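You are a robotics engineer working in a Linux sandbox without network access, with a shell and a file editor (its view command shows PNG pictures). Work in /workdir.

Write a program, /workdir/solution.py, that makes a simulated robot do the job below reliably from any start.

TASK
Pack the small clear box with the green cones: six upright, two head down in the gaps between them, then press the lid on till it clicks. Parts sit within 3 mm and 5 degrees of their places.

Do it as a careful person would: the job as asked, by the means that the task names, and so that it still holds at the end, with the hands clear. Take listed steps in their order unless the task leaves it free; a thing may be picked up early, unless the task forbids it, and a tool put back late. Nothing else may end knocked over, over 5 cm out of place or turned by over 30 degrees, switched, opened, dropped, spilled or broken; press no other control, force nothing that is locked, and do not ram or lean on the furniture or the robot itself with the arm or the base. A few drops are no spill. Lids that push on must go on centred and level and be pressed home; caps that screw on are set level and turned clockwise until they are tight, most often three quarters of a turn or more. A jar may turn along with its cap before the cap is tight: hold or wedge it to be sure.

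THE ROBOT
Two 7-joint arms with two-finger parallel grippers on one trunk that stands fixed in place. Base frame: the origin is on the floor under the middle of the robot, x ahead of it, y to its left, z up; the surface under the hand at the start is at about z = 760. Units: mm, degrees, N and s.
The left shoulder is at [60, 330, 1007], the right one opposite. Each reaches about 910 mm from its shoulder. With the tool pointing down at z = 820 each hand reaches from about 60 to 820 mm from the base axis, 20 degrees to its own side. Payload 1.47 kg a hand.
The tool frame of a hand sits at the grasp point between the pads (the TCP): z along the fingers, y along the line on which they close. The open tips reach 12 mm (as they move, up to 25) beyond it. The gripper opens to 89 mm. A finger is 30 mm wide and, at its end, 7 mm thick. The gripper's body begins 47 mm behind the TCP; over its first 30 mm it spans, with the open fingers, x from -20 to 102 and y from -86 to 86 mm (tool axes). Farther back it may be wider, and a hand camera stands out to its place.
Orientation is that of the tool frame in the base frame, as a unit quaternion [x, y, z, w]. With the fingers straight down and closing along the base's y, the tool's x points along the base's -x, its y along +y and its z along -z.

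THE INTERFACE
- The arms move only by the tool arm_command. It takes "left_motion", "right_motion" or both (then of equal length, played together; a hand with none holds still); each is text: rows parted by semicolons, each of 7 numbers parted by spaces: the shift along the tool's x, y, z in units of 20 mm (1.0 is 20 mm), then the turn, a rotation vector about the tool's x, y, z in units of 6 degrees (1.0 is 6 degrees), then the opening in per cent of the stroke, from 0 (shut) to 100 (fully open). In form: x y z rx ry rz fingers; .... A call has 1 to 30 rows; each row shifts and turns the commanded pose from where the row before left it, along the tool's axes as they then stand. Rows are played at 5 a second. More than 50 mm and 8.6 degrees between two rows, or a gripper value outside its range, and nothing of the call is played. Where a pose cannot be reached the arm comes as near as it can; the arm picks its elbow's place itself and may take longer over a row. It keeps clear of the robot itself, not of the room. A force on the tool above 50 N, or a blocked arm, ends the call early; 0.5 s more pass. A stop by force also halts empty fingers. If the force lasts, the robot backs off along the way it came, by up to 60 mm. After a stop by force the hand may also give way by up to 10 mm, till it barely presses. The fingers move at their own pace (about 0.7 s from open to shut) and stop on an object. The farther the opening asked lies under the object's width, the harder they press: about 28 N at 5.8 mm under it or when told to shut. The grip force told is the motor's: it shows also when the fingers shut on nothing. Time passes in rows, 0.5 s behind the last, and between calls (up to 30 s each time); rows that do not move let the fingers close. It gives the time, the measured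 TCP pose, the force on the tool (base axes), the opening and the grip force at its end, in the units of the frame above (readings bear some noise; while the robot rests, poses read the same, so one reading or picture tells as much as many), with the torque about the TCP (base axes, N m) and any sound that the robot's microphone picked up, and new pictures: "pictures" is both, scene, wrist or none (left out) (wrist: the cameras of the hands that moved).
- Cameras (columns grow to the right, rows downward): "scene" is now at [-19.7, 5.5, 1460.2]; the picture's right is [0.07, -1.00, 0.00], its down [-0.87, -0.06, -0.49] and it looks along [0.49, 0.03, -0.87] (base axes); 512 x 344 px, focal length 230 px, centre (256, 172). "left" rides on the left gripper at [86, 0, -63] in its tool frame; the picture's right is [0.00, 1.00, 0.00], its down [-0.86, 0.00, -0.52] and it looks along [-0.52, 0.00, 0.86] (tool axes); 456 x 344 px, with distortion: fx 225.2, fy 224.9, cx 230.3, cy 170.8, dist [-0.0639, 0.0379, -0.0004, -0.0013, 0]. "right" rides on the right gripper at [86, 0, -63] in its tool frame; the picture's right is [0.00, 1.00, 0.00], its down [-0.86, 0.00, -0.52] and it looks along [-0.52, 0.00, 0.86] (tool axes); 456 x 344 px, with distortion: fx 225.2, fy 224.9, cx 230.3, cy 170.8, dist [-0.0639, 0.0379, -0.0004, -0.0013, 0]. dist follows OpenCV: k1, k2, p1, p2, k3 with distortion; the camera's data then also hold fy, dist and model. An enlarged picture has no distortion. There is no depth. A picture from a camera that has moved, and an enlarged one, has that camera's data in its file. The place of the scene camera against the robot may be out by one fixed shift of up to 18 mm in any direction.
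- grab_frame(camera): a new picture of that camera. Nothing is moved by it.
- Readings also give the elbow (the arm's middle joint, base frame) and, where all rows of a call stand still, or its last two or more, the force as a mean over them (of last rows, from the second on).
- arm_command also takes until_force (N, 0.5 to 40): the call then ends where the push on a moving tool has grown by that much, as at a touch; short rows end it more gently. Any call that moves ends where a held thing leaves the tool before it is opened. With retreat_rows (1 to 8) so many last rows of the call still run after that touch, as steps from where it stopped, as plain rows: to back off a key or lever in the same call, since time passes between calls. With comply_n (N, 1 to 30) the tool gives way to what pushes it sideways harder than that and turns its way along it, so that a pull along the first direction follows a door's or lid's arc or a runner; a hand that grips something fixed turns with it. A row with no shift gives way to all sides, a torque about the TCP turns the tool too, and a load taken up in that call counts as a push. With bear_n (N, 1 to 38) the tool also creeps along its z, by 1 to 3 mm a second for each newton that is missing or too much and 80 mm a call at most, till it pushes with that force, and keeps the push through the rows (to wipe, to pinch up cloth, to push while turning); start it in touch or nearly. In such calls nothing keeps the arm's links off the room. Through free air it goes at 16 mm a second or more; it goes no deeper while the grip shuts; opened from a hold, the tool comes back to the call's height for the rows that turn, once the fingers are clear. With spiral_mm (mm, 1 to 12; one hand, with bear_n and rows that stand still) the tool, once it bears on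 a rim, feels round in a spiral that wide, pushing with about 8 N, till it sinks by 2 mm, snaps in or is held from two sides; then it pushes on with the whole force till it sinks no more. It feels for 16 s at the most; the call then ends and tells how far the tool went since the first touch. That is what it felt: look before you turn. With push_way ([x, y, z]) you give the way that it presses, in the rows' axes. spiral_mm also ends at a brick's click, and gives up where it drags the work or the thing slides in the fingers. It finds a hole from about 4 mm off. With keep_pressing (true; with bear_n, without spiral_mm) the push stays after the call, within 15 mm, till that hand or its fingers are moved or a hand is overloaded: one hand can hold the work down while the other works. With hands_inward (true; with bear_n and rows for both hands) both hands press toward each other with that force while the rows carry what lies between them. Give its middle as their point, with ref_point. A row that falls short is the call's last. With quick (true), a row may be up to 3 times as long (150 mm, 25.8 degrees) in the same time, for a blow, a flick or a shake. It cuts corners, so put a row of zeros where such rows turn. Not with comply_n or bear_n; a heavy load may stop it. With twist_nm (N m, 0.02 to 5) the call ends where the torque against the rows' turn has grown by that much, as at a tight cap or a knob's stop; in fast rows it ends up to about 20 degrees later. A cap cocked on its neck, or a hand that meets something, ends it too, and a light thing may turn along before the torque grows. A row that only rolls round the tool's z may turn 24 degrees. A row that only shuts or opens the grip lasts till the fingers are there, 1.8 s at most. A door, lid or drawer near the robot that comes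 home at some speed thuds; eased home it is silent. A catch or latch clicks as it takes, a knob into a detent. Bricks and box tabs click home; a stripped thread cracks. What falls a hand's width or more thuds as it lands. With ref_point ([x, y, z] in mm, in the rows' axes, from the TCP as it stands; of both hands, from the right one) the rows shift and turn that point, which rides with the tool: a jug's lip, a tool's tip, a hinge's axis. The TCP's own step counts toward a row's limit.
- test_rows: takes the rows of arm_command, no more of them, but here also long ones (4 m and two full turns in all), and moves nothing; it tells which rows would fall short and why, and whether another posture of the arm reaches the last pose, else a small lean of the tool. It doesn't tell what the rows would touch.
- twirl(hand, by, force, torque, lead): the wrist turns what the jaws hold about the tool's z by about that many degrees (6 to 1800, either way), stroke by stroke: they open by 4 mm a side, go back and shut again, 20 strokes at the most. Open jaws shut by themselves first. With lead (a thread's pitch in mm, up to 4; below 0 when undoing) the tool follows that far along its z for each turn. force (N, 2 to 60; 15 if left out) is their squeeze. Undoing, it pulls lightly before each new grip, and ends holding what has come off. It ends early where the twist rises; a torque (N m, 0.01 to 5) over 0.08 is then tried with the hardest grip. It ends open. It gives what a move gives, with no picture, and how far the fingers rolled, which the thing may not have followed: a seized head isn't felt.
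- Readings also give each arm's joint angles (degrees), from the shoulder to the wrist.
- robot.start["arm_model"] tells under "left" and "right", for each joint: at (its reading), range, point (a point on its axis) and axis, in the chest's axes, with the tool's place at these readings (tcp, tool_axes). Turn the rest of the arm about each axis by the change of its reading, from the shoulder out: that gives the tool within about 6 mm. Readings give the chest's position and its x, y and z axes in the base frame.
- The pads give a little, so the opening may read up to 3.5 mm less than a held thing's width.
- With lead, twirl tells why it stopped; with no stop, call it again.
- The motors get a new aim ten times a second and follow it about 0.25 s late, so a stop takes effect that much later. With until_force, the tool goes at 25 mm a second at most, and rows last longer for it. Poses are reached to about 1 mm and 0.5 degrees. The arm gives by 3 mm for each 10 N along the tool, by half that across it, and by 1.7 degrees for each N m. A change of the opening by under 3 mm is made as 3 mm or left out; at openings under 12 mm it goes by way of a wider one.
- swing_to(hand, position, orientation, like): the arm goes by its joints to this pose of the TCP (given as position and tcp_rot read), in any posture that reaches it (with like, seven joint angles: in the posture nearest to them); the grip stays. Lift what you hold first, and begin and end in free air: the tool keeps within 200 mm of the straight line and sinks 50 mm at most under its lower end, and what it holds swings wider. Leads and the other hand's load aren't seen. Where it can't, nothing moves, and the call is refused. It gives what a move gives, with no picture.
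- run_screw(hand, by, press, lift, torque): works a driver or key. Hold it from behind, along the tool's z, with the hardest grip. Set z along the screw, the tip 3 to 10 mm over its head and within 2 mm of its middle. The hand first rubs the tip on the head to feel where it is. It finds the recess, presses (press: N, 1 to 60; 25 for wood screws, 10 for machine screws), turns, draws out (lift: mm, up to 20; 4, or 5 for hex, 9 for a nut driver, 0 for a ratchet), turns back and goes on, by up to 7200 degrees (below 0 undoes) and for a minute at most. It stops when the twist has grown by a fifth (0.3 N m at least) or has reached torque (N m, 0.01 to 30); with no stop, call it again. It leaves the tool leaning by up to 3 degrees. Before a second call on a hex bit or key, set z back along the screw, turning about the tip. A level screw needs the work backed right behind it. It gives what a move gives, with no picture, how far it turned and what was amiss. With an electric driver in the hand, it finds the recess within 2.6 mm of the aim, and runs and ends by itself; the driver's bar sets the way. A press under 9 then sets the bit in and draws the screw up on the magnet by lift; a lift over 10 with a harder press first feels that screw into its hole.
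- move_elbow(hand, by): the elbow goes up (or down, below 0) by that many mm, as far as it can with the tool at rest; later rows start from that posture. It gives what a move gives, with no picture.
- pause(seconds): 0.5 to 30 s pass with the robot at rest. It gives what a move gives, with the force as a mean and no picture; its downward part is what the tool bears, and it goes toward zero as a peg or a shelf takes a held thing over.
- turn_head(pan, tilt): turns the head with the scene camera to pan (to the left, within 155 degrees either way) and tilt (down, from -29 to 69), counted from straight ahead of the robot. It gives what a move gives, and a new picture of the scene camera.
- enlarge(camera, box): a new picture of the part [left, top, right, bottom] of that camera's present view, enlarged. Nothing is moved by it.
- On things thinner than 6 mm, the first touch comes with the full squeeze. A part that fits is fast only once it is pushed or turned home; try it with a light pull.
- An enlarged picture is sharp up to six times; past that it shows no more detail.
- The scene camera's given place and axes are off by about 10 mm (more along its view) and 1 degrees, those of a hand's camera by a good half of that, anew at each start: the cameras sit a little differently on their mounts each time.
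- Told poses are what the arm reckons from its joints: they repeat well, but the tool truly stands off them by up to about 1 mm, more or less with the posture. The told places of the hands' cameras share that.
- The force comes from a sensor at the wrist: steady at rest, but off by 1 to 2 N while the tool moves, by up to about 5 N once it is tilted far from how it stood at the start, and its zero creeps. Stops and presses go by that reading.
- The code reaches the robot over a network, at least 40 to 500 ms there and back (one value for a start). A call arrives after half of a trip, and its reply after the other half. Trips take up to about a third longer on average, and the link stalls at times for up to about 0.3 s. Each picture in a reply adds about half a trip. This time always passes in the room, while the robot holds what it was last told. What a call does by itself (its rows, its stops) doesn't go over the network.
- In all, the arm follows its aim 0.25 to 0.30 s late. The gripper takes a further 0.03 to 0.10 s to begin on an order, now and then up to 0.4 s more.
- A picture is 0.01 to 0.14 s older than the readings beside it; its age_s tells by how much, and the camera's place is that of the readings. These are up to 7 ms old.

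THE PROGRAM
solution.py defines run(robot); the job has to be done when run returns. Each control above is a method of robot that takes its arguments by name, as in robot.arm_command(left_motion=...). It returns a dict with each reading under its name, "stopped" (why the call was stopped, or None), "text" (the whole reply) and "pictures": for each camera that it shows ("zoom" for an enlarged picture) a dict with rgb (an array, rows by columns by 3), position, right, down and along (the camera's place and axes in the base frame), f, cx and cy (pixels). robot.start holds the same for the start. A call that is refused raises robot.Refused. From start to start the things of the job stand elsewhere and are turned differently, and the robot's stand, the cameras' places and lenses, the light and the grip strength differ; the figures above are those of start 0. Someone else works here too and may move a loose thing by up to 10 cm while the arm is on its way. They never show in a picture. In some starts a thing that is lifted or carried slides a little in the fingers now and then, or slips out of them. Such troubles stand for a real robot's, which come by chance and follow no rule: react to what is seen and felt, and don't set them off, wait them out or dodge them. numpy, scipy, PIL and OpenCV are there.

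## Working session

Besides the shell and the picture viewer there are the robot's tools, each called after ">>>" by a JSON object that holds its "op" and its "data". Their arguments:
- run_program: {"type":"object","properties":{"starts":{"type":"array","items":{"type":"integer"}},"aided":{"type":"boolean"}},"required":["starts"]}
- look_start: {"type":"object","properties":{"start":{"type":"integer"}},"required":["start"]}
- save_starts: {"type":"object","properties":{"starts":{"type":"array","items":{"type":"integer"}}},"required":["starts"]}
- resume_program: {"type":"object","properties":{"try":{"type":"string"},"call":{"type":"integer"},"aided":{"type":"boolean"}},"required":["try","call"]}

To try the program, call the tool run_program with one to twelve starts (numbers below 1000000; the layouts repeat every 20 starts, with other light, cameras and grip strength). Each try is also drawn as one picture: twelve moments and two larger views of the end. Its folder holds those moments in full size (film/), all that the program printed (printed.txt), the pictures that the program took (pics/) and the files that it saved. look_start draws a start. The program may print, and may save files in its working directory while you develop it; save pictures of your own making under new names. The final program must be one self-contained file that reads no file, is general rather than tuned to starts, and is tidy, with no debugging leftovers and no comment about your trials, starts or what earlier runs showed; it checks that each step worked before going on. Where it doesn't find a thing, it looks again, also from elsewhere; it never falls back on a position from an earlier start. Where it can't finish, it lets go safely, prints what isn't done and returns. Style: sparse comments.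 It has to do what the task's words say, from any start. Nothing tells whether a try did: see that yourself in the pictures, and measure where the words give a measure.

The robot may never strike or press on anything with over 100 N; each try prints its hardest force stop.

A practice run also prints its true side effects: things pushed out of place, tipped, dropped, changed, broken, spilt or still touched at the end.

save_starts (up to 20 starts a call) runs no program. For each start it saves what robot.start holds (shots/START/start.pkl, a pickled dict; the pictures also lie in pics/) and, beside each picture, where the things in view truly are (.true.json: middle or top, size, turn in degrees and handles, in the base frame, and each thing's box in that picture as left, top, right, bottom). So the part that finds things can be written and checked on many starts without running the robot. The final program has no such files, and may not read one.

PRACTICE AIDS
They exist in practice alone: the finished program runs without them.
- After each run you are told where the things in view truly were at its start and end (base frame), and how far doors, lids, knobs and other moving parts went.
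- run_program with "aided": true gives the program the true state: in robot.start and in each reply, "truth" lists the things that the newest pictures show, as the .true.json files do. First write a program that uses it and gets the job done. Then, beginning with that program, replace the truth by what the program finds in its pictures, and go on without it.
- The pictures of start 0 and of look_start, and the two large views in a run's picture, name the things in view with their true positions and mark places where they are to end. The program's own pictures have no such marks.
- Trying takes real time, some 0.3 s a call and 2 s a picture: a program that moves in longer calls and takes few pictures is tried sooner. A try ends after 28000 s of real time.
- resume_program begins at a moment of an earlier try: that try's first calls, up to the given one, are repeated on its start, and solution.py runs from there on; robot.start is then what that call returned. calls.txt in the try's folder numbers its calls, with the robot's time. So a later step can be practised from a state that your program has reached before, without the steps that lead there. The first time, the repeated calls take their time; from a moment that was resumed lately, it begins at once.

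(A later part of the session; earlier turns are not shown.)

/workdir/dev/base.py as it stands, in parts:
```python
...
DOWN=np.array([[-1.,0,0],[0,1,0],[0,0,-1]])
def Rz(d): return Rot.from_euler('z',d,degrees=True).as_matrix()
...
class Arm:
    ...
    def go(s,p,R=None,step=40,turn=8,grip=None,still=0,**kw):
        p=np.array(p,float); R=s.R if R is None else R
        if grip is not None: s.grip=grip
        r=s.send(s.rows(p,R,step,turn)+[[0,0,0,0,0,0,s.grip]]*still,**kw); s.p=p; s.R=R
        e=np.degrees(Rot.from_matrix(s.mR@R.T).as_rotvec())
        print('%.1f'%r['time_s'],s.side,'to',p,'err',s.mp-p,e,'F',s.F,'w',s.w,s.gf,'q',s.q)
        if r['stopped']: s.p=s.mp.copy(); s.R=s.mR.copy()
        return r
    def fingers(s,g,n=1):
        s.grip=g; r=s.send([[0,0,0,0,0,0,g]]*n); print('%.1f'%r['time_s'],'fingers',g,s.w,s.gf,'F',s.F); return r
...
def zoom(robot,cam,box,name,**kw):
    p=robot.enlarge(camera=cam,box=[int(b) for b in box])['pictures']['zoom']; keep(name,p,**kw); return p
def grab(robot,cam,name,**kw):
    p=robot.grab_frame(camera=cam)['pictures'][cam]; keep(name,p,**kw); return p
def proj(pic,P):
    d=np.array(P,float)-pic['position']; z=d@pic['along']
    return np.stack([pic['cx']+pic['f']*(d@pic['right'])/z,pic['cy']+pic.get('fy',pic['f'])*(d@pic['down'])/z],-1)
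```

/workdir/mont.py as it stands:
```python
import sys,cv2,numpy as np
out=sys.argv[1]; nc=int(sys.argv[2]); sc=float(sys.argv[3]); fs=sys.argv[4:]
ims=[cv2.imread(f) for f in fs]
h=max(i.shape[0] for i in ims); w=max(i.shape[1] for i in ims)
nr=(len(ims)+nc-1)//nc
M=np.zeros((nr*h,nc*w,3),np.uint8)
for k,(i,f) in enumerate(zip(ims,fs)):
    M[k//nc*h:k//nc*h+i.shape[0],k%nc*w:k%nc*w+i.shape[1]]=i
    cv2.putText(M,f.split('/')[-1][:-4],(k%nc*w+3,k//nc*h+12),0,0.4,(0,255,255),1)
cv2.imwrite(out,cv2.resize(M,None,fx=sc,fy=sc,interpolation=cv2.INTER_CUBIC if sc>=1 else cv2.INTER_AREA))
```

>>> {"op": "run_program", "data": {"starts": [0], "aided": true}}

```text
start 0: the program ran to its end; ended at 140 s after 117 calls; force stops 0; side effects: none; picture: runs/005_start0/film.png
truly, at the start (base frame, mm): green incense cone middle [338.0, 59.0, 780.0], turned 80.0 degrees; green incense cone middle [283.0, 211.0, 780.0], turned 132.0 degrees; green incense cone middle [353.0, 136.0, 780.0], turned -178.0 degrees; green incense cone middle [279.0, 84.0, 780.0], turned 171.0 degrees; green incense cone middle [310.0, 148.0, 780.0], turned -135.0 degrees; green incense cone middle [358.0, 200.0, 780.0], turned -91.0 degrees; green incense cone middle [312.0, -63.0, 767.0], turned 105.0 degrees; green incense cone middle [366.0, -66.0, 767.0], turned 85.0 degrees; raised clear lid middle [443.0, -81.0, 770.0], turned -88.0 degrees; packing leaflet middle [582.0, 86.0, 893.0], turned -83.0 degrees; small clear box middle [419.0, 66.0, 783.0], turned -83.0 degrees
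truly, at the end (base frame, mm): green incense cone middle [427.0, 89.0, 790.0], turned 80.0 degrees; green incense cone middle [411.0, 43.0, 790.0], turned 132.0 degrees; green incense cone middle [431.0, 67.0, 790.0], turned -176.0 degrees; green incense cone middle [408.0, 66.0, 790.0], turned 171.0 degrees; green incense cone middle [434.0, 46.0, 790.0], turned -138.0 degrees; green incense cone middle [406.0, 88.0, 790.0], turned -90.0 degrees; green incense cone middle [312.0, -63.0, 767.0], turned 105.0 degrees; green incense cone middle [366.0, -66.0, 767.0], turned 85.0 degrees; raised clear lid middle [443.0, -81.0, 770.0], turned -88.0 degrees; small clear box middle [419.0, 66.0, 783.0], turned -83.0 degrees; packing leaflet middle [582.0, 86.0, 893.0], turned -83.0 degrees
0.4 19.2 q [76.2, 5.6, -37.2, 128.8, 4.7, 46.9, -137.1]
STOPPED stopped in row 10 (left hand): the force on the tool changed by as much as was asked; the commanded pose now lies on the row's line, as far along as the tool got
136.0 left to [410.58  42.3  823.  ] err [0.02 0.2  2.9 ] [-0.01  0.11 -0.  ] F [0.1 0.2 0.3] w 10.4 18.8 q [77.4, 12.1, -38.3, 130.8, 11.6, 40.4, -142.2]
137.7 fingers 18 16.4 0.3 F [0.  0.1 0.1]
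139.0 left to [410.58  42.3  870.  ] err [ 0.22 -0.6   0.1 ] [ 0.01 -0.11 -0.  ] F [-0.1  0.3 -0.4] w 16.4 0.1 q [78.2, 5.8, -39.3, 128.6, 5.1, 46.9, -137.4]
[{'name': 'green incense cone', 'centre': [427.0, 89.0, 790.0], 'size': [21.0, 21.0, 40.0], 'yaw': 80.0, 'tilt': 0, 'foot_top_z': [770.0, 810.0]}, {'name': 'green incense cone', 'centre': [411.0, 43.0, 790.0], 'size': [21.0, 21.0, 40.0], 'yaw': 132.0, 'tilt': 0, 'foot_top_z': [770.0, 810.0]}, {'name': 'green incense cone', 'centre': [431.0, 67.0, 790.0], 'size': [21.0, 21.0, 40.0], 'yaw': -176.0, 'tilt': 0, 'foot_top_z': [770.0, 810.0]}, {'name': 'green incense cone', 'centre': [408.0, 66.0, 790.0], 'size': [21.0, 21.0, 40.0], 'yaw': 171.0, 'tilt': 0, 'foot_top_z': [770.0, 810.0]}, {'name': 'green incense cone', 'centre': [434.0, 46.0, 790.0], 'size': [21.0, 21.0, 40.0], 'yaw': -138.0, 'tilt': 0, 'foot_top_z': [770.0, 810.0]}, {'name': 'green incense cone', 'centre': [406.0, 88.0, 790.0], 'size': [21.0, 21.0, 40.0], 'yaw': -90.0, 'tilt': 0, 'foot_top_z': [770.0, 810.0]}, {'name': 'green incense cone', 'centre': [312.0, -63.0, 767.0], 'size': [21.0, 21.0, 40.0], 'yaw': 105.0, 'tilt': 99, 'foot_top_z': [754.0, 781.0]}, {'name': 'green incense cone', 'centre': [366.0, -66.0, 767.0], 'size': [21.0, 21.0, 40.0], 'yaw': 85.0, 'tilt': 99, 'foot_top_z': [754.0, 781.0]}, {'name': 'raised clear lid', 'centre': [443.0, -81.0, 770.0], 'size': [80.0, 57.0, 21.0], 'yaw': -88.0, 'tilt': 0, 'foot_top_z': [760.0, 781.0]}, {'name': 'small clear box', 'centre': [419.0, 66.0, 783.0], 'size': [76.0, 53.0, 30.0], 'yaw': -83.0, 'tilt': 0, 'foot_top_z': [768.0, 798.0]}, {'name': 'packing leaflet', 'centre': [582.0, 86.0, 893.0], 'size': [420.0, 193.0, 265.0], 'yaw': -83.0, 'tilt': 0, 'foot_top_z': [760.0, 1025.0]}, {'name': 'short incense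 cone', 'centre': [741.0, -338.0, 821.0], 'size': [22.0, 22.0, 31.0], 'yaw': 176.0, 'tilt': 87, 'foot_top_z': [806.0, 836.0]}, {'name': 'short incense cone', 'centre': [746.0, -295.0, 817.0], 'size': [22.0, 22.0, 34.0], 'yaw': 113.0, 'tilt': 71, 'foot_top_z': [797.0, 836.0]}]
```

```bash
cd /workdir; grep -v "^\[{" runs/005_start0/printed.txt | cut -c1-220 | head -90; R=runs/005_start0; python3 mont.py pics/m.png 6 0.7 $R/c{0,1,4,5}{a,b,c,d,e,f}.png
```

```text
2.1 right to [ 350. -230.  860.] err [-0.2  0.1 -0.8] [0.   0.11 0.  ] F [ 0.  -0.2 -0.1] w 88.8 0.1 q [48.8, -25.7, -31.2, 157.7, -18.0, 46.2, -147.1]
3.8 right to [ 350. -230.  795.] err [0.5 0.1 0. ] [0. 0. 0.] F [-0.1  0.   0.5] w 88.8 0.0 q [51.8, -12.5, -35.8, 161.4, -14.8, 29.7, -150.4]
STOPPED stopped in row 13 (right hand): the force on the tool changed by as much as was asked; the commanded pose now lies on the row's line, as far along as the tool got
7.2 right to [ 350. -230.  765.] err [0.4 0.1 7.3] [0. 0. 0.] F [0.2 0.  0.1] w 88.8 0.2 q [54.1, -6.5, -37.4, 162.0, -9.9, 23.4, -154.0]
['chest axes: [[1.0, 0.0, 0.0], [0.0, 1.0, 0.0], [0.0, 0.0, 1.0]]', 'head pan, tilt: [3.8, 60.5]', "stopped in row 13 (right hand): the force on the tool changed by as much as was asked; the commanded pose now lies on th
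TOUCH 100 88.8 [ 350.4 -229.9  772.3] [-0.2 -0.1  0.3]
after [ 349.6 -230.   782.1]
10.8 right to [ 350. -230.  795.] err [0.6 0.  0.1] [0. 0. 0.] F [0. 0. 0.] w 70.8 0.1 q [51.6, -12.5, -35.6, 161.4, -14.7, 29.6, -150.5]
STOPPED stopped in row 10 (right hand): the force on the tool changed by as much as was asked; the commanded pose now lies on the row's line, as far along as the tool got
13.6 right to [ 350. -230.  765.] err [ 1.1  0.  13.6] [0. 0. 0.] F [ 0.  -0.1  0.5] w 70.8 0.1 q [53.2, -8.1, -36.9, 161.8, -11.4, 25.1, -153.0]
['chest axes: [[1.0, 0.0, 0.0], [0.0, 1.0, 0.0], [0.0, 0.0, 1.0]]', 'head pan, tilt: [3.8, 60.5]', "stopped in row 10 (right hand): the force on the tool changed by as much as was asked; the commanded pose now lies on th
TOUCH 80 70.8 [ 351.  -230.1  778.5] [ 0.3 -0.1  0.4]
after [ 350.  -230.4  788.6]
17.3 right to [ 350. -230.  795.] err [ 0.4 -0.2 -0.1] [0. 0. 0.] F [-0.2 -0.1  0.2] w 52.8 0.1 q [51.4, -12.5, -35.4, 161.5, -14.7, 29.6, -150.5]
STOPPED stopped in row 8 (right hand): the force on the tool changed by as much as was asked; the commanded pose now lies on the row's line, as far along as the tool got
19.6 right to [ 350. -230.  765.] err [ 0.4  0.4 17.3] [0. 0. 0.] F [ 0.2 -0.3  0.7] w 52.8 0.0 q [52.7, -9.2, -36.3, 161.7, -12.3, 26.2, -152.2]
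['chest axes: [[1.0, 0.0, 0.0], [0.0, 1.0, 0.0], [0.0, 0.0, 1.0]]', 'head pan, tilt: [3.8, 60.5]', "stopped in row 8 (right hand): the force on the tool changed by as much as was asked; the commanded pose now lies on the
TOUCH 60 52.8 [ 350.5 -229.5  782.3] [0.3 0.  0.3]
after [ 350.1 -229.5  792.2]
23.3 right to [ 350. -230.  795.] err [0.4 0.3 0.2] [0. 0. 0.] F [-0.2  0.  -0.1] w 36.0 0.0 q [51.4, -12.5, -35.3, 161.4, -14.6, 29.7, -150.5]
STOPPED stopped in row 7 (right hand): the force on the tool changed by as much as was asked; the commanded pose now lies on the row's line, as far along as the tool got
25.5 right to [ 350. -230.  765.] err [ 0.9 -0.1 19.4] [0. 0. 0.] F [0.2 0.2 0.1] w 36.0 0.1 q [52.3, -9.7, -36.1, 161.7, -12.7, 26.8, -152.0]
['chest axes: [[1.0, 0.0, 0.0], [0.0, 1.0, 0.0], [0.0, 0.0, 1.0]]', 'head pan, tilt: [3.8, 60.5]', "stopped in row 7 (right hand): the force on the tool changed by as much as was asked; the commanded pose now lies on the
TOUCH 40 36.0 [ 350.9 -230.1  784.5] [-0.1  0.   0.2]
after [ 350.2 -230.4  794. ]
29.4 right to [ 350. -230.  795.] err [0.2 0.6 0.7] [0. 0. 0.] F [-0.3  0.2  0. ] w 18.0 0.1 q [51.2, -12.7, -35.1, 161.4, -14.6, 29.8, -150.4]
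STOPPED stopped in row 7 (right hand): the force on the tool changed by as much as was asked; the commanded pose now lies on the row's line, as far along as the tool got
31.5 right to [ 350. -230.  765.] err [ 0.4  0.9 20.3] [0. 0. 0.] F [ 0.4 -0.1  0.4] w 18.0 0.1 q [52.2, -9.9, -35.8, 161.6, -12.8, 27.0, -151.8]
['chest axes: [[1.0, 0.0, 0.0], [0.0, 1.0, 0.0], [0.0, 0.0, 1.0]]', 'head pan, tilt: [3.8, 60.5]', "stopped in row 7 (right hand): the force on the tool changed by as much as was asked; the commanded pose now lies on the
TOUCH 20 18.0 [ 350.3 -229.2  785.3] [0.1 0.3 0.5]
after [ 350.1 -229.5  794.9]
35.4 right to [ 350. -230.  795.] err [ 0.1 -0.2 -0.1] [0. 0. 0.] F [0.2 0.2 0. ] w 8.0 0.0 q [51.1, -12.5, -35.1, 161.4, -14.6, 29.6, -150.7]
STOPPED stopped in row 7 (right hand): the force on the tool changed by as much as was asked; the commanded pose now lies on the row's line, as far along as the tool got
37.6 right to [ 350. -230.  765.] err [ 0.  -0.1 19.9] [0. 0. 0.] F [0.3 0.4 0.2] w 8.0 0.0 q [52.0, -10.0, -35.8, 161.8, -12.9, 26.9, -151.8]
['chest axes: [[1.0, 0.0, 0.0], [0.0, 1.0, 0.0], [0.0, 0.0, 1.0]]', 'head pan, tilt: [3.8, 60.5]', "stopped in row 7 (right hand): the force on the tool changed by as much as was asked; the commanded pose now lies on the
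TOUCH 8 8.0 [ 349.9 -230.1  784.9] [ 0.1 -0.1  0. ]
after [ 349.8 -230.1  794.6]
41.6 right to [ 350. -300. 1000.] err [-0.3 -0.2  0.3] [0.11 0.   0.  ] F [ 0.  -0.2  0. ] w 88.4 0.1 q [41.2, -42.7, -27.4, 143.2, -18.6, 76.7, -155.3]
43.3 left to [338. 150. 950.] err [-0.3  0.2  0. ] [0.11 0.12 0.22] F [ 0.1 -0.1  0.2] w 24.8 0.1 q [70.5, -31.7, -33.6, 144.2, -18.8, 64.4, -123.3]
44.8 left to [338.  59. 870.] err [ 0.8 -0.1 -0.5] [ 0.22  0.13 -0.  ] F [0.2 0.  0.1] w 24.8 0.1 q [79.8, -8.5, -35.5, 141.9, -7.0, 45.4, -123.4]
46.4 left to [338.   59.  815.5] err [ 0.  -0.1  0. ] [ 0.11  0.12 -0.  ] F [-0.1 -0.1  0. ] w 24.8 0.1 q [80.1, 0.3, -35.8, 145.0, 0.4, 34.9, -129.1]
48.0 fingers 0 10.8 28.0 F [0.  0.1 0. ]
49.7 left to [338.  59. 870.] err [0.7 0.3 0.5] [-0.01  0.11 -0.  ] F [ 0.  -0.2  0.1] w 10.8 27.3 q [78.4, -8.6, -34.1, 142.0, -6.7, 45.4, -123.7]
51.5 left to [427.42  89.7  870.  ] err [ 0.48  0.3  -0.2 ] [ 0.01 -0.23 -0.  ] F [0. 0. 0.] w 10.8 28.5 q [73.0, 2.4, -39.9, 132.0, 2.0, 46.0, -141.3]
STOPPED stopped in row 10 (left hand): the force on the tool changed by as much as was asked; the commanded pose now lies on the row's line, as far along as the tool got
54.9 left to [427.42  89.7  823.  ] err [ 0.18 -0.8   2.  ] [ 0.01 -0.23 -0.12] F [0.4 0.1 0.3] w 10.8 27.9 q [76.6, 9.9, -43.3, 134.1, 10.6, 38.9, -147.5]
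56.5 fingers 18 16.4 0.1 F [0.1 0.  0.2]
58.1 left to [427.42  89.7  870.  ] err [-0.02  0.8  -0.3 ] [-0.11 -0.12  0.11] F [ 0.1 -0.2  0.3] w 16.4 0.1 q [77.4, 2.4, -44.4, 132.3, 2.2, 45.8, -141.5]
60.0 left to [353. 136. 870.] err [-0.7  0.3 -0.2] [-0.12  0.11 -0.12] F [-0.3  0.   0.3] w 25.2 0.1 q [72.6, -18.4, -39.3, 149.0, -15.8, 46.6, -127.3]
61.6 left to [353.  136.  815.5] err [-0.3  0.7  0. ] [ 0.09  0.35 -0.  ] F [-0.2  0.1  0.1] w 25.2 0.1 q [75.2, -8.2, -43.0, 152.2, -9.7, 34.6, -132.5]
64.0 fingers 6 10.4 17.6 F [-0.1  0.2  0.3]
66.2 left to [353. 136. 870.] err [-0.3  0.8  0.6] [-0.01  0.23 -0.  ] F [-0.1 -0.2 -0.2] w 10.4 18.2 q [74.1, -18.8, -40.9, 148.8, -16.6, 47.0, -126.8]
68.2 left to [430.17  67.37 870.  ] err [0.13 0.03 0.3 ] [-0.14  0.34 -0.12] F [ 0.  -0.4  0. ] w 10.4 18.3 q [78.7, 6.4, -44.1, 128.5, 6.5, 47.3, -142.7]
STOPPED stopped in row 10 (left hand): the force on the tool changed by as much as was asked; the commanded pose now lies on the row's line, as far along as the tool got
71.5 left to [430.17  67.37 823.  ] err [-0.97  0.83  4.3 ] [ 0.21  0.24 -0.  ] F [-0.1  0.   0.3] w 10.4 17.1 q [75.9, 12.3, -40.9, 130.6, 12.2, 41.0, -146.6]
73.2 fingers 18 15.6 0.1 F [ 0.2 -0.2  1.1]
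74.5 left to [430.17  67.37 870.  ] err [ 0.73  0.03 -0.1 ] [-0.57 -0.03  0.  ] F [-0.1  0.1 -0.2] w 15.6 0.0 q [76.6, 6.1, -41.9, 128.7, 6.0, 46.9, -142.3]
76.6 left to [310. 148. 870.] err [-0.1  0.2 -1.5] [-0.34 -0.02 -0.12] F [0.  0.1 0.4] w 24.4 0.1 q [70.4, -28.2, -35.7, 156.6, -21.2, 48.7, -120.7]
78.2 left to [310.  148.  815.5] err [-0.2 -0.2 -0.3] [-0.13  0.22 -0.  ] F [0.  0.2 0.3] w 24.4 0.0 q [72.7, -17.8, -40.0, 159.9, -19.3, 35.5, -123.0]
79.8 fingers 0 10.8 27.7 F [-0.1  0.2  0.2]
81.5 left to [310. 148. 870.] err [-0.1  0.3  0. ] [-0.24  0.21 -0.  ] F [ 0.1  0.  -0.1] w 10.8 28.3 q [69.9, -28.0, -35.1, 156.3, -20.5, 49.1, -121.1]
83.9 left to [432.91  45.04 870.  ] err [ 0.79 -0.34  0.  ] [-0.24  0.21 -0.  ] F [-0.1  0.1 -0.2] w 10.8 28.0 q [77.0, 9.5, -40.8, 125.1, 8.8, 48.0, -142.3]
STOPPED stopped in row 10 (left hand): the force on the tool changed by as much as was asked; the commanded pose now lies on the row's line, as far along as the tool got
87.2 left to [432.91  45.04 823.  ] err [0.59 0.56 4.2 ] [-0.24  0.21 -0.  ] F [-0.1 -0.1 -0.1] w 10.4 28.1 q [77.1, 15.5, -40.5, 127.1, 15.6, 42.0, -147.1]
88.8 fingers 18 16.0 0.1 F [-0.1 -0.1  0. ]
90.2 left to [432.91  45.04 870.  ] err [-0.51  0.06  0.6 ] [-0.   -0.   -0.11] F [-0.5  0.  -0.2] w 16.4 0.1 q [78.5, 9.4, -42.2, 125.3, 8.9, 48.0, -142.3]
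92.5 left to [358. 200. 870.] err [-1.6 -0.6 -0.7] [-0.1  -0.24 -0.  ] F [0.  0.3 0. ] w 25.2 0.0 q [66.4, -27.0, -43.3, 153.6, -24.3, 49.2, -130.3]
94.1 left to [358.  200.  815.5] err [-1.2 -0.4  0.1] [ 0.24 -0.21 -0.  ] F [-0.4 -0.1  0. ] w 25.2 0.1 q [69.6, -16.4, -48.9, 157.0, -21.7, 35.9, -133.2]
96.3 fingers 6 10.4 18.5 F [-0.1  0.   0.3]
97.9 left to [358. 200. 870.] err [-1.2 -0.2  0.2] [ 0.14 -0.34  0.11] F [-0.5  0.   0. ] w 10.4 18.7 q [65.7, -26.8, -42.6, 153.6, -24.0, 49.3, -130.4]
100.0 left to [405.09  86.96 870.  ] err [-0.89 -1.06  0.3 ] [ 0.24 -0.21 -0.  ] F [-0.2  0.  -0.4] w 10.4 19.2 q [79.3, -1.6, -43.7, 135.4, -1.9, 45.7, -136.1]
STOPPED stopped in row 10 (left hand): the force on the tool changed by as much as was asked; the commanded pose now lies on the row's line, as far along as the tool got
103.3 left to [405.09  86.96 823.  ] err [-0.29 -0.26  2.5 ] [ 0.13 -0.22 -0.  ] F [-0.5 -0.2  0.2] w 10.4 18.3 q [77.6, 5.8, -42.2, 137.8, 6.1, 37.9, -142.2]
104.9 fingers 18 16.4 0.0 F [-0.4  0.  -0.1]
106.3 left to [405.09  86.96 870.  ] err [ 0.11 -0.16  0.5 ] [-0.11 -0.01 -0.  ] F [-0.1  0.1  0.1] w 16.4 0.1 q [77.5, -1.7, -42.2, 135.6, -1.9, 45.6, -136.3]
108.5 left to [279.  84. 870.] err [-0.8 -0.3  0.2] [ 0.01 -0.11 -0.  ] F [-0.3  0.   0.3] w 25.2 0.1 q [76.8, -21.6, -28.8, 153.1, -14.2, 46.8, -113.5]
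110.0 left to [279.   84.  815.5] err [-0.3 -0.4  0. ] [0.11 0.12 0.11] F [-0.1  0.   0.3] w 25.2 0.0 q [78.4, -11.8, -31.5, 156.4, -10.8, 34.3, -116.6]
111.6 fingers 0 10.8 27.8 F [ 0.  -0.2  0.3]
113.3 left to [279.  84. 870.] err [-0.6 -0.1  0.5] [-0.23 -0.01  0.11] F [ 0.1 -0.1 -0.2] w 10.8 28.5 q [78.2, -22.0, -30.4, 153.2, -15.0, 46.9, -112.9]
115.6 left to [407.83  64.63 870.  ] err [ 0.47 -0.03  0.6 ] [-0.23 -0.01  0.11] F [-0.1  0.1  0.1] w 10.8 28.0 q [77.7, 2.1, -40.6, 132.2, 2.0, 46.1, -137.2]
STOPPED stopped in row 10 (left hand): the force on the tool changed by as much as was asked; the commanded pose now lies on the row's line, as far along as the tool got
118.9 left to [407.83  64.63 823.  ] err [-0.33  0.17  2.4 ] [-0.23 -0.01  0.11] F [-0.3 -0.1  0.7] w 10.8 27.9 q [75.6, 8.7, -38.3, 134.6, 8.8, 38.8, -142.1]
120.5 fingers 18 16.0 0.1 F [ 0.  -0.1  0.1]
121.9 left to [407.83  64.63 870.  ] err [-0.23 -0.23  0.5 ] [-0.   -0.   -0.11] F [-0.1  0.  -0.2] w 16.4 0.0 q [76.0, 2.0, -38.8, 132.3, 1.9, 46.0, -137.0]
124.3 left to [283. 211. 870.] err [-0.7 -0.5  0.3] [-0.22 -0.13  0.11] F [-0.3  0.  -0.2] w 25.2 0.1 q [58.2, -43.8, -32.5, 165.7, -26.5, 56.1, -123.9]
125.9 left to [283.  211.  815.5] err [-0.7 -1.   0.6] [0.11 0.12 0.11] F [-0.2  0.1 -0.1] w 25.2 0.1 q [58.7, -32.6, -37.4, 169.7, -29.7, 41.3, -123.8]
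128.1 fingers 6 10.4 18.5 F [-0.2  0.1  0. ]
129.7 left to [283. 211. 870.] err [-0.3 -0.2  1.1] [-0.01  0.11 -0.  ] F [-0.2 -0.1  0.3] w 10.4 18.7 q [58.0, -43.5, -32.1, 165.4, -26.0, 56.3, -124.3]
132.7 left to [410.58  42.3  870.  ] err [-0.38 -0.4  -0.5 ] [-0.01  0.11 -0.  ] F [-0.1  0.1 -0.1] w 10.4 19.2 q [76.2, 5.6, -37.2, 128.8, 4.7, 46.9, -137.1]
STOPPED stopped in row 10 (left hand): the force on the tool changed by as much as was asked; the commanded pose now lies on the row's line, as far along as the tool got
```

View /workdir/pics/m.png

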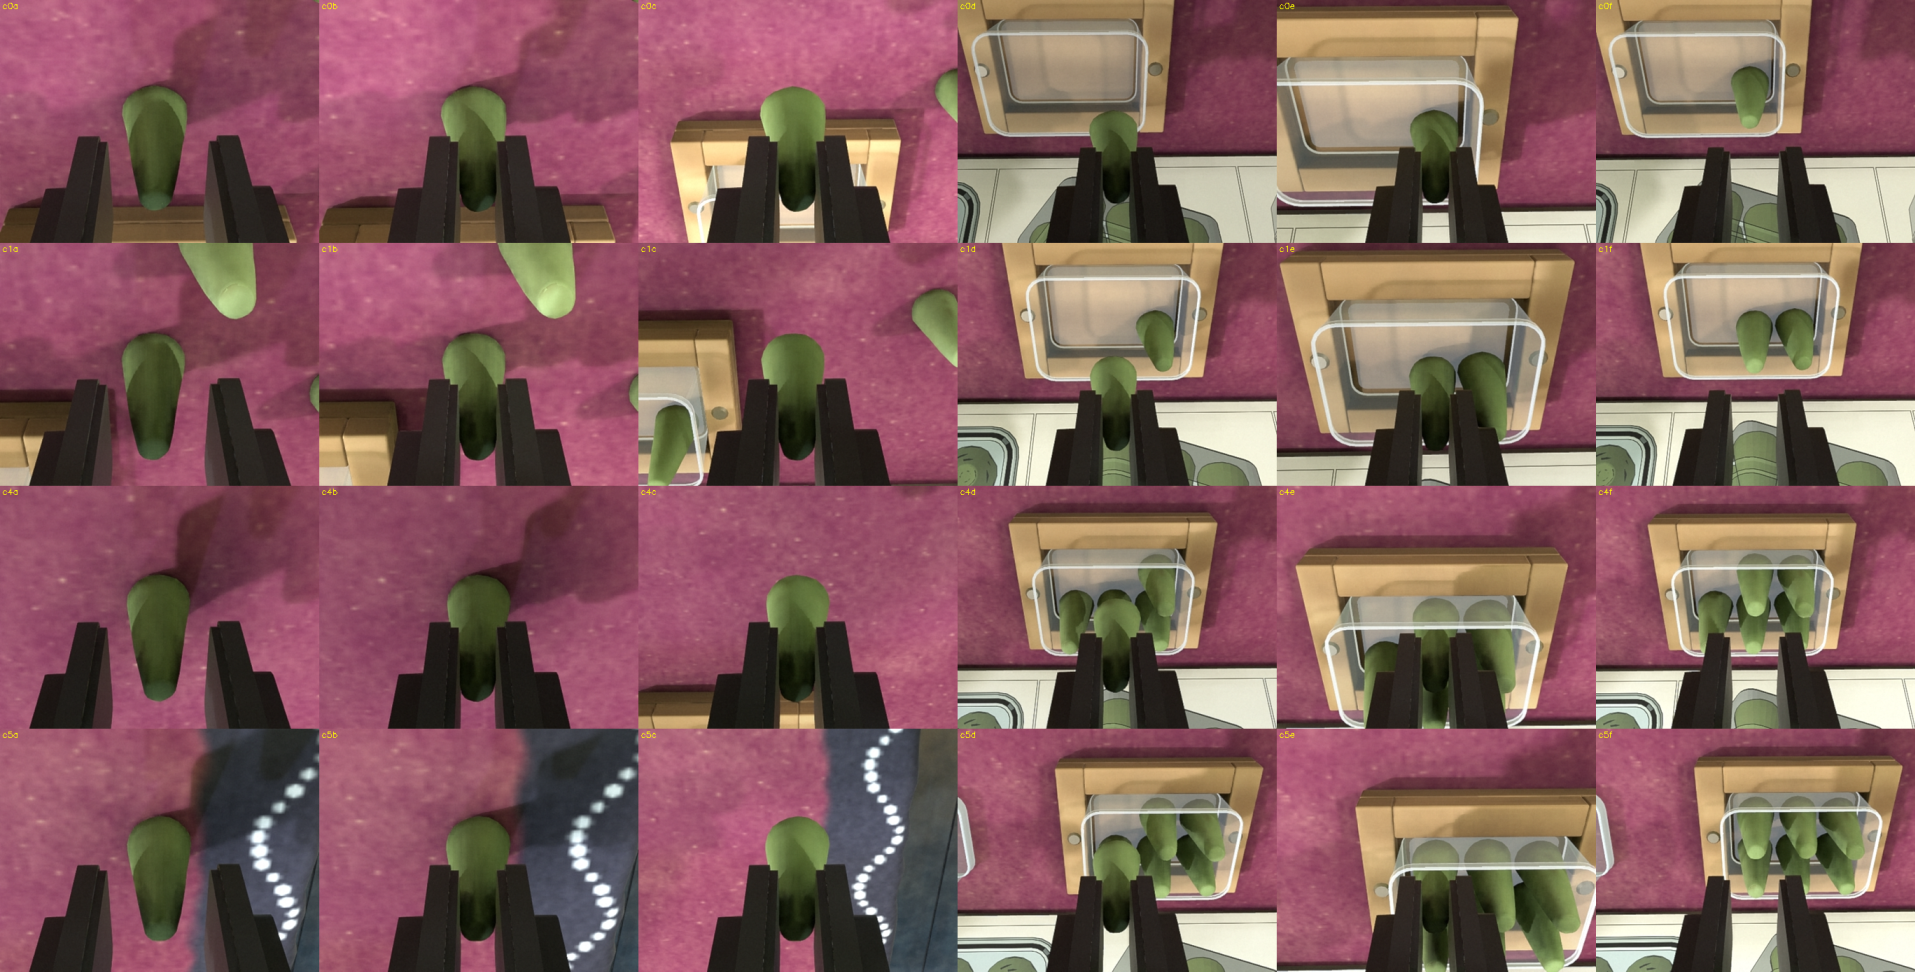

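```bash
cd /workdir; tail -5 runs/005_start0/calls.txt | cut -c1-200; cat > dev/e3.py <<'E'
def frame(z,xhint):
    z=np.array(z,float); z/=np.linalg.norm(z); x=xhint-z*(z@xhint); x/=np.linalg.norm(x); return np.array([x,np.cross(z,x),z]).T
def hd(a): return np.array([np.cos(np.radians(a)),np.sin(np.radians(a)),0])
Z=np.array([0,0,1.])
def tr(r): print([(t['name'][-4:],t['centre'],t['tilt'],t['yaw']) for t in r['truth'] if 'green' in t['name'] or 'clear' in t['name']])
def run(robot):
    print(robot.start.keys())
    robot.start.update(robot.pause(seconds=0.5))
    L=Arm(robot,'left'); R=Arm(robot,'right'); L.grip=18
    sc=robot.grab_frame(camera='scene')['pictures']['scene']
    def zs(P,n):
        c=proj(sc,P); zoom(robot,'scene',[c[0]-42,c[1]-28,c[0]+42,c[1]+28],n)
    u=hd(-83); v=hd(7); B=np.array([419,66,0.])
    al=np.radians(40)
    for k,(c,yaw,s) in enumerate([((366,-66,767.2),-95,-.5),((312,-63,767.2),-75,.5)]):
        h=hd(yaw); a=h*np.cos(np.radians(9.2))-Z*np.sin(np.radians(9.2)); base=np.array(c)-20*a
        Rt=frame(h*np.sin(al)-Z*np.cos(al),h)
        corner=base+h*3; corner[2]=761.5
        p=corner-Rt@np.array([-15,0,25.2])
        L.go(p+[0,0,80],Rt,grip=38)
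        grab(robot,'left',f'h{k}a')
        L.go(p,step=10,until_force=3)
        zoom(robot,'left',[150,100,310,220],f'h{k}b'); zs(c,f'h{k}c')
        L.fingers(0,2)
        L.go(p+[0,0,90],step=25)
        zoom(robot,'left',[150,100,310,220],f'h{k}d')
        bt=Rt.T@(base-p); at=Rt.T@a; print('in hand',bt,at)
        be=np.arccos(at[2]); R2=frame(v*np.sin(be)-Z*np.cos(be),-v); print(R2@at)
        t=B+22.5*s*u+Z*(770+40+11)
        p2=t-R2@bt
        L.go(p2+[0,0,50],R2)
        zoom(robot,'left',[150,100,310,220],f'h{k}e'); tr(robot.grab_frame(camera='left'))
        L.go(p2,step=5,until_force=3)
        zoom(robot,'left',[120,70,340,240],f'h{k}f')
        L.fingers(30,2)
        L.go(p2+[0,0,60],step=15)
        tr(robot.grab_frame(camera='left'))
    L.go([419,66,880],Rz(7)@DOWN); zoom(robot,'left',[140,80,320,240],'packed')
    # lid
    Rl=Rz(2+90)@DOWN
    L.go([443,-81,860],Rl,grip=85)
    zoom(robot,'left',[120,70,340,240],'l0')
    L.go([443,-81,760+22+5],step=10,until_force=3)
    zoom(robot,'left',[120,70,340,240],'l1')
    L.fingers(0,2)
    L.go([443,-81,860],step=20)
    zoom(robot,'left',[120,70,340,240],'l2')
    L.go([419,66,860],Rz(97)@DOWN); tr(robot.grab_frame(camera='left'))
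    L.go([419,66,832],step=5,until_force=3)
    zoom(robot,'left',[120,70,340,240],'l3')
    for i in range(12):
        r=L.go(L.p-[0,0,1.5],still=2); print(r['text'].split('\n')[-2:], [k for k in r if 'sound' in k])
        if L.F[2]>25: break
    zoom(robot,'left',[120,70,340,240],'l4'); tr(robot.grab_frame(camera='left'))
    L.fingers(85,2)
    L.go([419,66,880],step=10)
    zoom(robot,'left',[120,70,340,240],'l5'); tr(robot.grab_frame(camera='left'))
E
cat dev/base.py dev/e3.py > solution.py
```

```text
113 136.2 s enlarge
114 137.7 s arm_command
115 139.0 s arm_command
116 139.2 s enlarge
117 139.5 s grab_frame
```

>>> {"op": "resume_program", "data": {"try": "005_start0", "call": 117, "aided": true}}

```text
start 0: the program ran to its end; ended at 225 s after 65 calls; force stops 0; side effects: none; picture: runs/006_start0/film.png
truly, at the start (base frame, mm): green incense cone middle [338.0, 59.0, 780.0], turned 80.0 degrees; green incense cone middle [283.0, 211.0, 780.0], turned 132.0 degrees; green incense cone middle [353.0, 136.0, 780.0], turned -178.0 degrees; green incense cone middle [279.0, 84.0, 780.0], turned 171.0 degrees; green incense cone middle [310.0, 148.0, 780.0], turned -135.0 degrees; green incense cone middle [358.0, 200.0, 780.0], turned -91.0 degrees; green incense cone middle [312.0, -63.0, 767.0], turned 105.0 degrees; green incense cone middle [366.0, -66.0, 767.0], turned 85.0 degrees; raised clear lid middle [443.0, -81.0, 770.0], turned -88.0 degrees; packing leaflet middle [582.0, 86.0, 893.0], turned -83.0 degrees; small clear box middle [419.0, 66.0, 783.0], turned -83.0 degrees
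truly, at the end (base frame, mm): green incense cone middle [430.0, 90.0, 790.0], turned 79.0 degrees; green incense cone middle [414.0, 40.0, 790.0], turned 145.0 degrees; green incense cone middle [433.0, 67.0, 790.0], turned -176.0 degrees; green incense cone middle [411.0, 64.0, 790.0], turned 169.0 degrees; green incense cone middle [435.0, 45.0, 790.0], turned -138.0 degrees; green incense cone middle [408.0, 87.0, 790.0], turned -92.0 degrees; green incense cone middle [422.0, 54.0, 790.0], turned 5.0 degrees; green incense cone middle [420.0, 77.0, 790.0], turned 11.0 degrees; raised clear lid middle [421.0, 65.0, 805.0], turned -83.0 degrees; small clear box middle [420.0, 65.0, 783.0], turned -83.0 degrees; packing leaflet middle [582.0, 86.0, 893.0], turned -83.0 degrees
4 27.6 q [69.5, 10.2, -33.3, 132.6, 8.9, 39.3, -53.0]
['chest axes: [[1.0, 0.0, 0.0001], [0.0, 1.0, 0.0], [-0.0001, 0.0, 1.0]]', 'head pan, tilt: [3.8, 60.5]'] []
214.0 left to [419.  66. 820.] err [ 0.3 -0.4  3.6] [-0.09  0.08  0.29] F [-0.6  0.6  7.5] w 52.4 28.0 q [69.5, 10.2, -33.2, 132.6, 9.0, 39.3, -53.0]
['chest axes: [[1.0, 0.0, 0.0001], [0.0, 1.0, 0.0], [-0.0001, 0.0, 1.0]]', 'head pan, tilt: [3.8, 60.5]'] []
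215.4 left to [419.   66.  818.5] err [ 1.2 -1.   5.2] [-0.09  0.08  0.29] F [-1.4  1.4 11.7] w 52.4 28.4 q [69.4, 10.4, -33.1, 132.4, 9.2, 39.2, -53.2]
['chest axes: [[1.0, 0.0, 0.0002], [0.0, 1.0, 0.0], [-0.0002, 0.0, 1.0]]', 'head pan, tilt: [3.8, 60.5]'] []
216.7 left to [419.  66. 817.] err [ 1.4 -1.   6.6] [-0.16 -0.01  0.29] F [-1.3  1.4 13.3] w 52.4 27.6 q [69.3, 10.4, -33.1, 132.4, 9.2, 39.1, -53.2]
['chest axes: [[1.0, 0.0, 0.0002], [0.0, 1.0, 0.0], [-0.0002, 0.0, 1.0]]', 'head pan, tilt: [3.8, 60.5]'] []
218.1 left to [419.   66.  815.5] err [ 1.7 -1.   8. ] [-0.16 -0.01  0.22] F [-2.7  2.9 17.9] w 52.4 28.0 q [69.3, 10.5, -33.1, 132.3, 9.3, 39.2, -53.3]
['chest axes: [[1.0, 0.0, 0.0003], [0.0, 1.0, 0.0], [-0.0003, 0.0, 1.0]]', 'head pan, tilt: [3.8, 60.5]'] []
219.4 left to [419.  66. 814.] err [ 1.6 -0.9  9.3] [-0.09  0.08  0.22] F [-4.   3.7 20.4] w 52.4 28.2 q [69.2, 10.5, -33.0, 132.3, 9.3, 39.2, -53.4]
['chest axes: [[1.0, 0.0, 0.0004], [0.0, 1.0, 0.0], [-0.0004, 0.0, 1.0]]', 'head pan, tilt: [3.8, 60.5]'] []
[('cone', [430.0, 90.0, 789.0], 0, 79.0), ('cone', [414.0, 40.0, 789.0], 0, 145.0), ('cone', [433.0, 66.0, 789.0], 0, -176.0), ('cone', [411.0, 64.0, 789.0], 0, 169.0), ('cone', [435.0, 45.0, 789.0], 0, -138.0), ('cone', [408.0, 87.0, 789.0], 0, -92.0), ('cone', [422.0, 54.0, 789.0], 180, 5.0), ('cone', [420.0, 77.0, 789.0], 180, 11.0), (' lid', [421.0, 65.0, 804.0], 0, -83.0), (' box', [420.0, 65.0, 782.0], 0, -83.0)]
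222.2 fingers 85 75.2 0.1 F [0.  0.2 0.1]
224.4 left to [419.  66. 880.] err [-1.1  1.  -1.1] [-0.16 -0.01  0.22] F [-0.4  0.1  0.1] w 75.2 0.1 q [69.5, 2.2, -33.4, 130.3, 1.8, 47.7, -47.9]
[('cone', [430.0, 90.0, 790.0], 0, 79.0), ('cone', [414.0, 40.0, 790.0], 0, 145.0), ('cone', [433.0, 67.0, 790.0], 0, -176.0), ('cone', [411.0, 64.0, 790.0], 0, 169.0), ('cone', [435.0, 45.0, 790.0], 0, -138.0), ('cone', [408.0, 87.0, 790.0], 0, -92.0), ('cone', [422.0, 54.0, 790.0], 180, 5.0), ('cone', [420.0, 77.0, 790.0], 180, 11.0), (' lid', [421.0, 65.0, 805.0], 0, -83.0), (' box', [420.0, 65.0, 783.0], 0, -83.0)]
```

```bash
cd /workdir; grep -v "^\['chest axes.*60.5\]'\] \[\]" runs/006_start0/printed.txt | cut -c1-420 | head -70; R=runs/006_start0; python3 mont.py pics/m.png 5 0.75 $R/h0?.png $R/h1{b,c,d,e,f}.png $R/packed.png $R/l?.png
```

```text
dict_keys(['stopped', 'text', 'time_s', 'left_position', 'left_tcp_rot', 'left_contact_force', 'left_ft_torque', 'left_gripper_width', 'left_grip_force', 'left_joint angles', 'left_elbow', 'right_position', 'right_tcp_rot', 'right_contact_force', 'right_ft_torque', 'right_gripper_width', 'right_grip_force', 'right_joint angles', 'right_elbow', 'chest position', 'chest axes', 'head pan, tilt', 'taken', 'truth', 'pictu
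144.1 left to [367.87 -44.63 870.45] err [ 0.13 -0.07  0.75] [ 0.18  0.08 -0.21] F [ 0.   0.2 -0.1] w 34.4 0.0 q [73.6, 3.3, -31.0, 138.2, 72.1, 33.9, -112.9]
148.3 left to [367.87 -44.63 790.45] err [-0.27 -0.47  0.25] [0.18 0.04 0.15] F [-0.2  0.4 -0.1] w 34.4 0.0 q [74.7, 18.2, -32.3, 135.7, 92.7, 38.3, -131.3]
150.6 fingers 0 20.8 27.9 F [-0.1  0.2  0.2]
152.1 left to [367.87 -44.63 880.45] err [ 0.13 -0.47  0.85] [0.18 0.04 0.15] F [ 0.   0.3 -0.1] w 20.8 27.7 q [76.5, 1.6, -33.6, 138.4, 69.8, 33.3, -110.2]
in hand [-11.58  -0.    16.46] [ 0.65 -0.    0.76]
[ 0.  0. -1.]
156.0 left to [398.26  74.79 875.89] err [-0.06 -0.29  0.21] [ 0.16 -0.13  0.15] F [-0.1  0.1 -0.3] w 20.8 27.7 q [64.3, -8.8, -17.1, 150.0, -74.6, 36.2, -63.8]
[('cone', [427.0, 89.0, 790.0], 0, 80.0), ('cone', [411.0, 43.0, 790.0], 0, 132.0), ('cone', [431.0, 67.0, 790.0], 0, -176.0), ('cone', [408.0, 66.0, 790.0], 0, 171.0), ('cone', [434.0, 46.0, 790.0], 0, -138.0), ('cone', [406.0, 88.0, 790.0], 0, -90.0), ('cone', [312.0, -63.0, 767.0], 99, 105.0), ('cone', [417.0, 77.0, 850.0], 179, 8.0), (' lid', [443.0, -81.0, 770.0], 0, -88.0), (' box', [419.0, 66.0, 783.0], 0, -83
STOPPED stopped in row 10 (left hand): the force on the tool changed by as much as was asked; the commanded pose now lies on the row's line, as far along as the tool got
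159.3 left to [398.26  74.79 825.89] err [-0.26 -1.09 10.01] [ 0.12 -0.13  0.26] F [ 0.1  0.6 -0.2] w 20.8 27.2 q [63.1, -1.2, -16.9, 149.0, -82.4, 32.5, -53.7]
160.9 fingers 30 26.0 0.1 F [-0.2  0.3  0. ]
162.6 left to [398.26  74.79 885.89] err [0.24 0.21 0.41] [ 0.04  0.   -0.11] F [ 0.   0.3 -0.1] w 26.0 0.1 q [63.2, -10.6, -15.9, 150.0, -72.4, 37.0, -66.4]
[('cone', [429.0, 91.0, 790.0], 0, 77.0), ('cone', [411.0, 43.0, 790.0], 0, 132.0), ('cone', [431.0, 67.0, 790.0], 0, -176.0), ('cone', [409.0, 65.0, 790.0], 0, 168.0), ('cone', [434.0, 46.0, 790.0], 0, -138.0), ('cone', [406.0, 88.0, 790.0], 0, -92.0), ('cone', [312.0, -63.0, 767.0], 99, 105.0), ('cone', [420.0, 77.0, 790.0], 180, 11.0), (' lid', [443.0, -81.0, 770.0], 0, -88.0), (' box', [419.0, 66.0, 783.0], 0, -8
166.9 left to [306.45 -42.28 870.45] err [-0.85  1.88 -0.25] [-0.25  0.35 -0.18] F [0.1 0.4 0. ] w 34.0 0.2 q [134.6, -25.1, -73.7, 157.2, 48.2, -13.8, -72.0]
171.1 left to [306.45 -42.28 790.45] err [-0.45  0.78  0.65] [-0.24  0.29 -0.33] F [0.1 0.1 0. ] w 34.0 0.1 q [161.7, -43.9, -105.4, 156.6, 33.9, -33.7, -73.6]
173.1 fingers 0 20.8 28.5 F [0.1 0.2 0. ]
174.6 left to [306.45 -42.28 880.45] err [-0.65  1.28  0.55] [-0.23  0.02 -0.13] F [-0.2  0.3  0.2] w 20.8 28.0 q [127.5, -22.5, -66.9, 157.4, 45.9, -10.7, -68.3]
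in hand [-11.58  -0.    16.46] [ 0.65 -0.    0.76]
[ 0. -0. -1.]
178.9 left to [401.    52.46 875.89] err [-0.3   0.34  0.51] [-0.11 -0.14 -0.44] F [-0.1  0.1 -0.2] w 20.8 28.2 q [62.1, -5.6, -13.2, 146.8, -72.6, 35.6, -63.9]
[('cone', [429.0, 91.0, 790.0], 0, 77.0), ('cone', [411.0, 43.0, 790.0], 0, 132.0), ('cone', [431.0, 67.0, 790.0], 0, -176.0), ('cone', [409.0, 65.0, 790.0], 0, 168.0), ('cone', [434.0, 46.0, 790.0], 0, -138.0), ('cone', [406.0, 88.0, 790.0], 0, -92.0), ('cone', [420.0, 54.0, 849.0], 178, 7.0), ('cone', [420.0, 77.0, 790.0], 180, 11.0), (' lid', [443.0, -81.0, 770.0], 0, -88.0), (' box', [419.0, 66.0, 783.0], 0, -83.
STOPPED stopped in row 10 (left hand): the force on the tool changed by as much as was asked; the commanded pose now lies on the row's line, as far along as the tool got
182.3 left to [401.    52.46 825.89] err [ 0.2  -0.46  9.21] [-0.15 -0.15 -0.33] F [-0.5  0.3  0. ] w 20.8 27.8 q [60.9, 1.8, -12.9, 145.9, -80.7, 32.3, -53.8]
183.9 fingers 30 26.0 0.0 F [-0.3  0.2  0. ]
185.4 left to [401.    52.46 885.89] err [-0.4   0.94 -0.69] [-0.16  0.14  0.06] F [-0.1  0.2 -0.4] w 26.0 0.1 q [61.0, -7.1, -11.9, 146.9, -70.7, 36.2, -66.0]
[('cone', [429.0, 91.0, 790.0], 0, 77.0), ('cone', [413.0, 41.0, 790.0], 0, 145.0), ('cone', [431.0, 67.0, 790.0], 0, -176.0), ('cone', [410.0, 65.0, 790.0], 0, 169.0), ('cone', [434.0, 46.0, 790.0], 0, -138.0), ('cone', [406.0, 88.0, 790.0], 0, -92.0), ('cone', [422.0, 55.0, 790.0], 180, 6.0), ('cone', [420.0, 77.0, 790.0], 180, 11.0), (' lid', [443.0, -81.0, 770.0], 0, -88.0), (' box', [419.0, 66.0, 783.0], 0, -83.
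187.7 left to [419.  66. 880.] err [-0.6  0.5 -0.7] [ 0.22  0.13 -0.  ] F [-0.3 -0.2  0.2] w 26.0 0.0 q [60.4, 2.2, -24.2, 130.0, 1.1, 48.2, -137.5]
190.9 left to [443. -81. 860.] err [-0.4  0.2 -0.7] [0.24 0.09 0.11] F [0.  0.1 0.1] w 75.2 0.1 q [70.7, 26.6, -27.1, 103.1, 14.5, 54.0, -50.5]
194.8 left to [443. -81. 787.] err [-0.9  0.5 -0.5] [ 0.16  0.16 -0.06] F [0.  0.1 0.2] w 75.2 0.1 q [69.5, 33.7, -25.1, 105.6, 19.4, 45.2, -53.8]
197.3 fingers 0 43.6 26.6 F [-1.   1.3  7.3]
198.9 left to [443. -81. 860.] err [-0.3  0.9 -0.1] [-0.16 -0.   -0.22] F [-0.2 -0.1 -0.1] w 43.6 26.4 q [70.5, 26.2, -26.9, 103.5, 14.4, 53.6, -50.8]
200.7 left to [419.  66. 860.] err [-1.   0.6 -1.3] [ 0.08  0.09 -0.19] F [ 0.1 -0.1 -0.1] w 43.6 26.5 q [71.1, 5.1, -35.0, 131.2, 4.2, 44.8, -50.0]
[('cone', [429.0, 91.0, 790.0], 0, 77.0), ('cone', [413.0, 41.0, 790.0], 0, 145.0), ('cone', [431.0, 67.0, 790.0], 0, -176.0), ('cone', [410.0, 65.0, 790.0], 0, 169.0), ('cone', [434.0, 46.0, 790.0], 0, -138.0), ('cone', [406.0, 88.0, 790.0], 0, -92.0), ('cone', [422.0, 55.0, 790.0], 180, 6.0), ('cone', [420.0, 77.0, 790.0], 180, 11.0), (' lid', [418.0, 66.0, 839.0], 0, -83.0), (' box', [419.0, 66.0, 783.0], 0, -83.0
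203.0 left to [419.  66. 832.] err [-0.7  0.6 -0.9] [0.3  0.34 0.29] F [0.2 0.  0.1] w 52.0 28.0 q [70.0, 9.1, -33.8, 132.2, 7.7, 40.9, -52.1]
204.6 left to [419.   66.  830.5] err [-0.7  0.5 -1.3] [0.3  0.34 0.29] F [0.  0.2 0.1] w 52.4 27.8 q [69.9, 9.4, -33.7, 132.3, 8.0, 40.6, -52.3]
205.9 left to [419.  66. 829.] err [-0.7  0.6 -0.5] [0.3  0.34 0.29] F [0.  0.  0.1] w 52.4 27.9 q [69.8, 9.5, -33.6, 132.3, 8.1, 40.4, -52.4]
207.3 left to [419.   66.  827.5] err [-0.5  0.6 -0.3] [0.3  0.34 0.29] F [-0.1  0.1  0.1] w 52.4 27.7 q [69.8, 9.7, -33.6, 132.3, 8.3, 40.3, -52.5]
208.6 left to [419.  66. 826.] err [-0.5  0.4 -0.8] [0.3  0.34 0.29] F [0.  0.1 0.1] w 52.4 27.8 q [69.7, 10.0, -33.4, 132.4, 8.6, 40.0, -52.7]
210.0 left to [419.   66.  824.5] err [-0.4  0.3 -0.1] [0.3  0.34 0.29] F [0.1 0.1 0.7] w 52.4 27.8 q [69.6, 10.1, -33.4, 132.4, 8.7, 39.8, -52.8]
211.3 left to [419.  66. 823.] err [ 0.1 -0.1  1. ] [0.07 0.25 0.29] F [-0.2  0.5  3.4] w 52.4 27.6 q [69.5, 10.2, -33.3, 132.5, 8.9, 39.5, -53.0]
212.7 left to [419.   66.  821.5] err [ 0.  -0.1  2.2] [-0.09  0.08  0.29] F [-0.3  0.3  5.5] w 52.4 27.6 q [69.5, 10.2, -33.3, 132.6, 8.9, 39.3, -53.0]
214.0 left to [419.  66. 820.] err [ 0.3 -0.4  3.6] [-0.09  0.08  0.29] F [-0.6  0.6  7.5] w 52.4 28.0 q [69.5, 10.2, -33.2, 132.6, 9.0, 39.3, -53.0]
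215.4 left to [419.   66.  818.5] err [ 1.2 -1.   5.2] [-0.09  0.08  0.29] F [-1.4  1.4 11.7] w 52.4 28.4 q [69.4, 10.4, -33.1, 132.4, 9.2, 39.2, -53.2]
216.7 left to [419.  66. 817.] err [ 1.4 -1.   6.6] [-0.16 -0.01  0.29] F [-1.3  1.4 13.3] w 52.4 27.6 q [69.3, 10.4, -33.1, 132.4, 9.2, 39.1, -53.2]
218.1 left to [419.   66.  815.5] err [ 1.7 -1.   8. ] [-0.16 -0.01  0.22] F [-2.7  2.9 17.9] w 52.4 28.0 q [69.3, 10.5, -33.1, 132.3, 9.3, 39.2, -53.3]
219.4 left to [419.  66. 814.] err [ 1.6 -0.9  9.3] [-0.09  0.08  0.22] F [-4.   3.7 20.4] w 52.4 28.2 q [69.2, 10.5, -33.0, 132.3, 9.3, 39.2, -53.4]
[('cone', [430.0, 90.0, 789.0], 0, 79.0), ('cone', [414.0, 40.0, 789.0], 0, 145.0), ('cone', [433.0, 66.0, 789.0], 0, -176.0), ('cone', [411.0, 64.0, 789.0], 0, 169.0), ('cone', [435.0, 45.0, 789.0], 0, -138.0), ('cone', [408.0, 87.0, 789.0], 0, -92.0), ('cone', [422.0, 54.0, 789.0], 180, 5.0), ('cone', [420.0, 77.0, 789.0], 180, 11.0), (' lid', [421.0, 65.0, 804.0], 0, -83.0), (' box', [420.0, 65.0, 782.0], 0, -83.0
222.2 fingers 85 75.2 0.1 F [0.  0.2 0.1]
224.4 left to [419.  66. 880.] err [-1.1  1.  -1.1] [-0.16 -0.01  0.22] F [-0.4  0.1  0.1] w 75.2 0.1 q [69.5, 2.2, -33.4, 130.3, 1.8, 47.7, -47.9]
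[('cone', [430.0, 90.0, 790.0], 0, 79.0), ('cone', [414.0, 40.0, 790.0], 0, 145.0), ('cone', [433.0, 67.0, 790.0], 0, -176.0), ('cone', [411.0, 64.0, 790.0], 0, 169.0), ('cone', [435.0, 45.0, 790.0], 0, -138.0), ('cone', [408.0, 87.0, 790.0], 0, -92.0), ('cone', [422.0, 54.0, 790.0], 180, 5.0), ('cone', [420.0, 77.0, 790.0], 180, 11.0), (' lid', [421.0, 65.0, 805.0], 0, -83.0), (' box', [420.0, 65.0, 783.0], 0, -83.0
```

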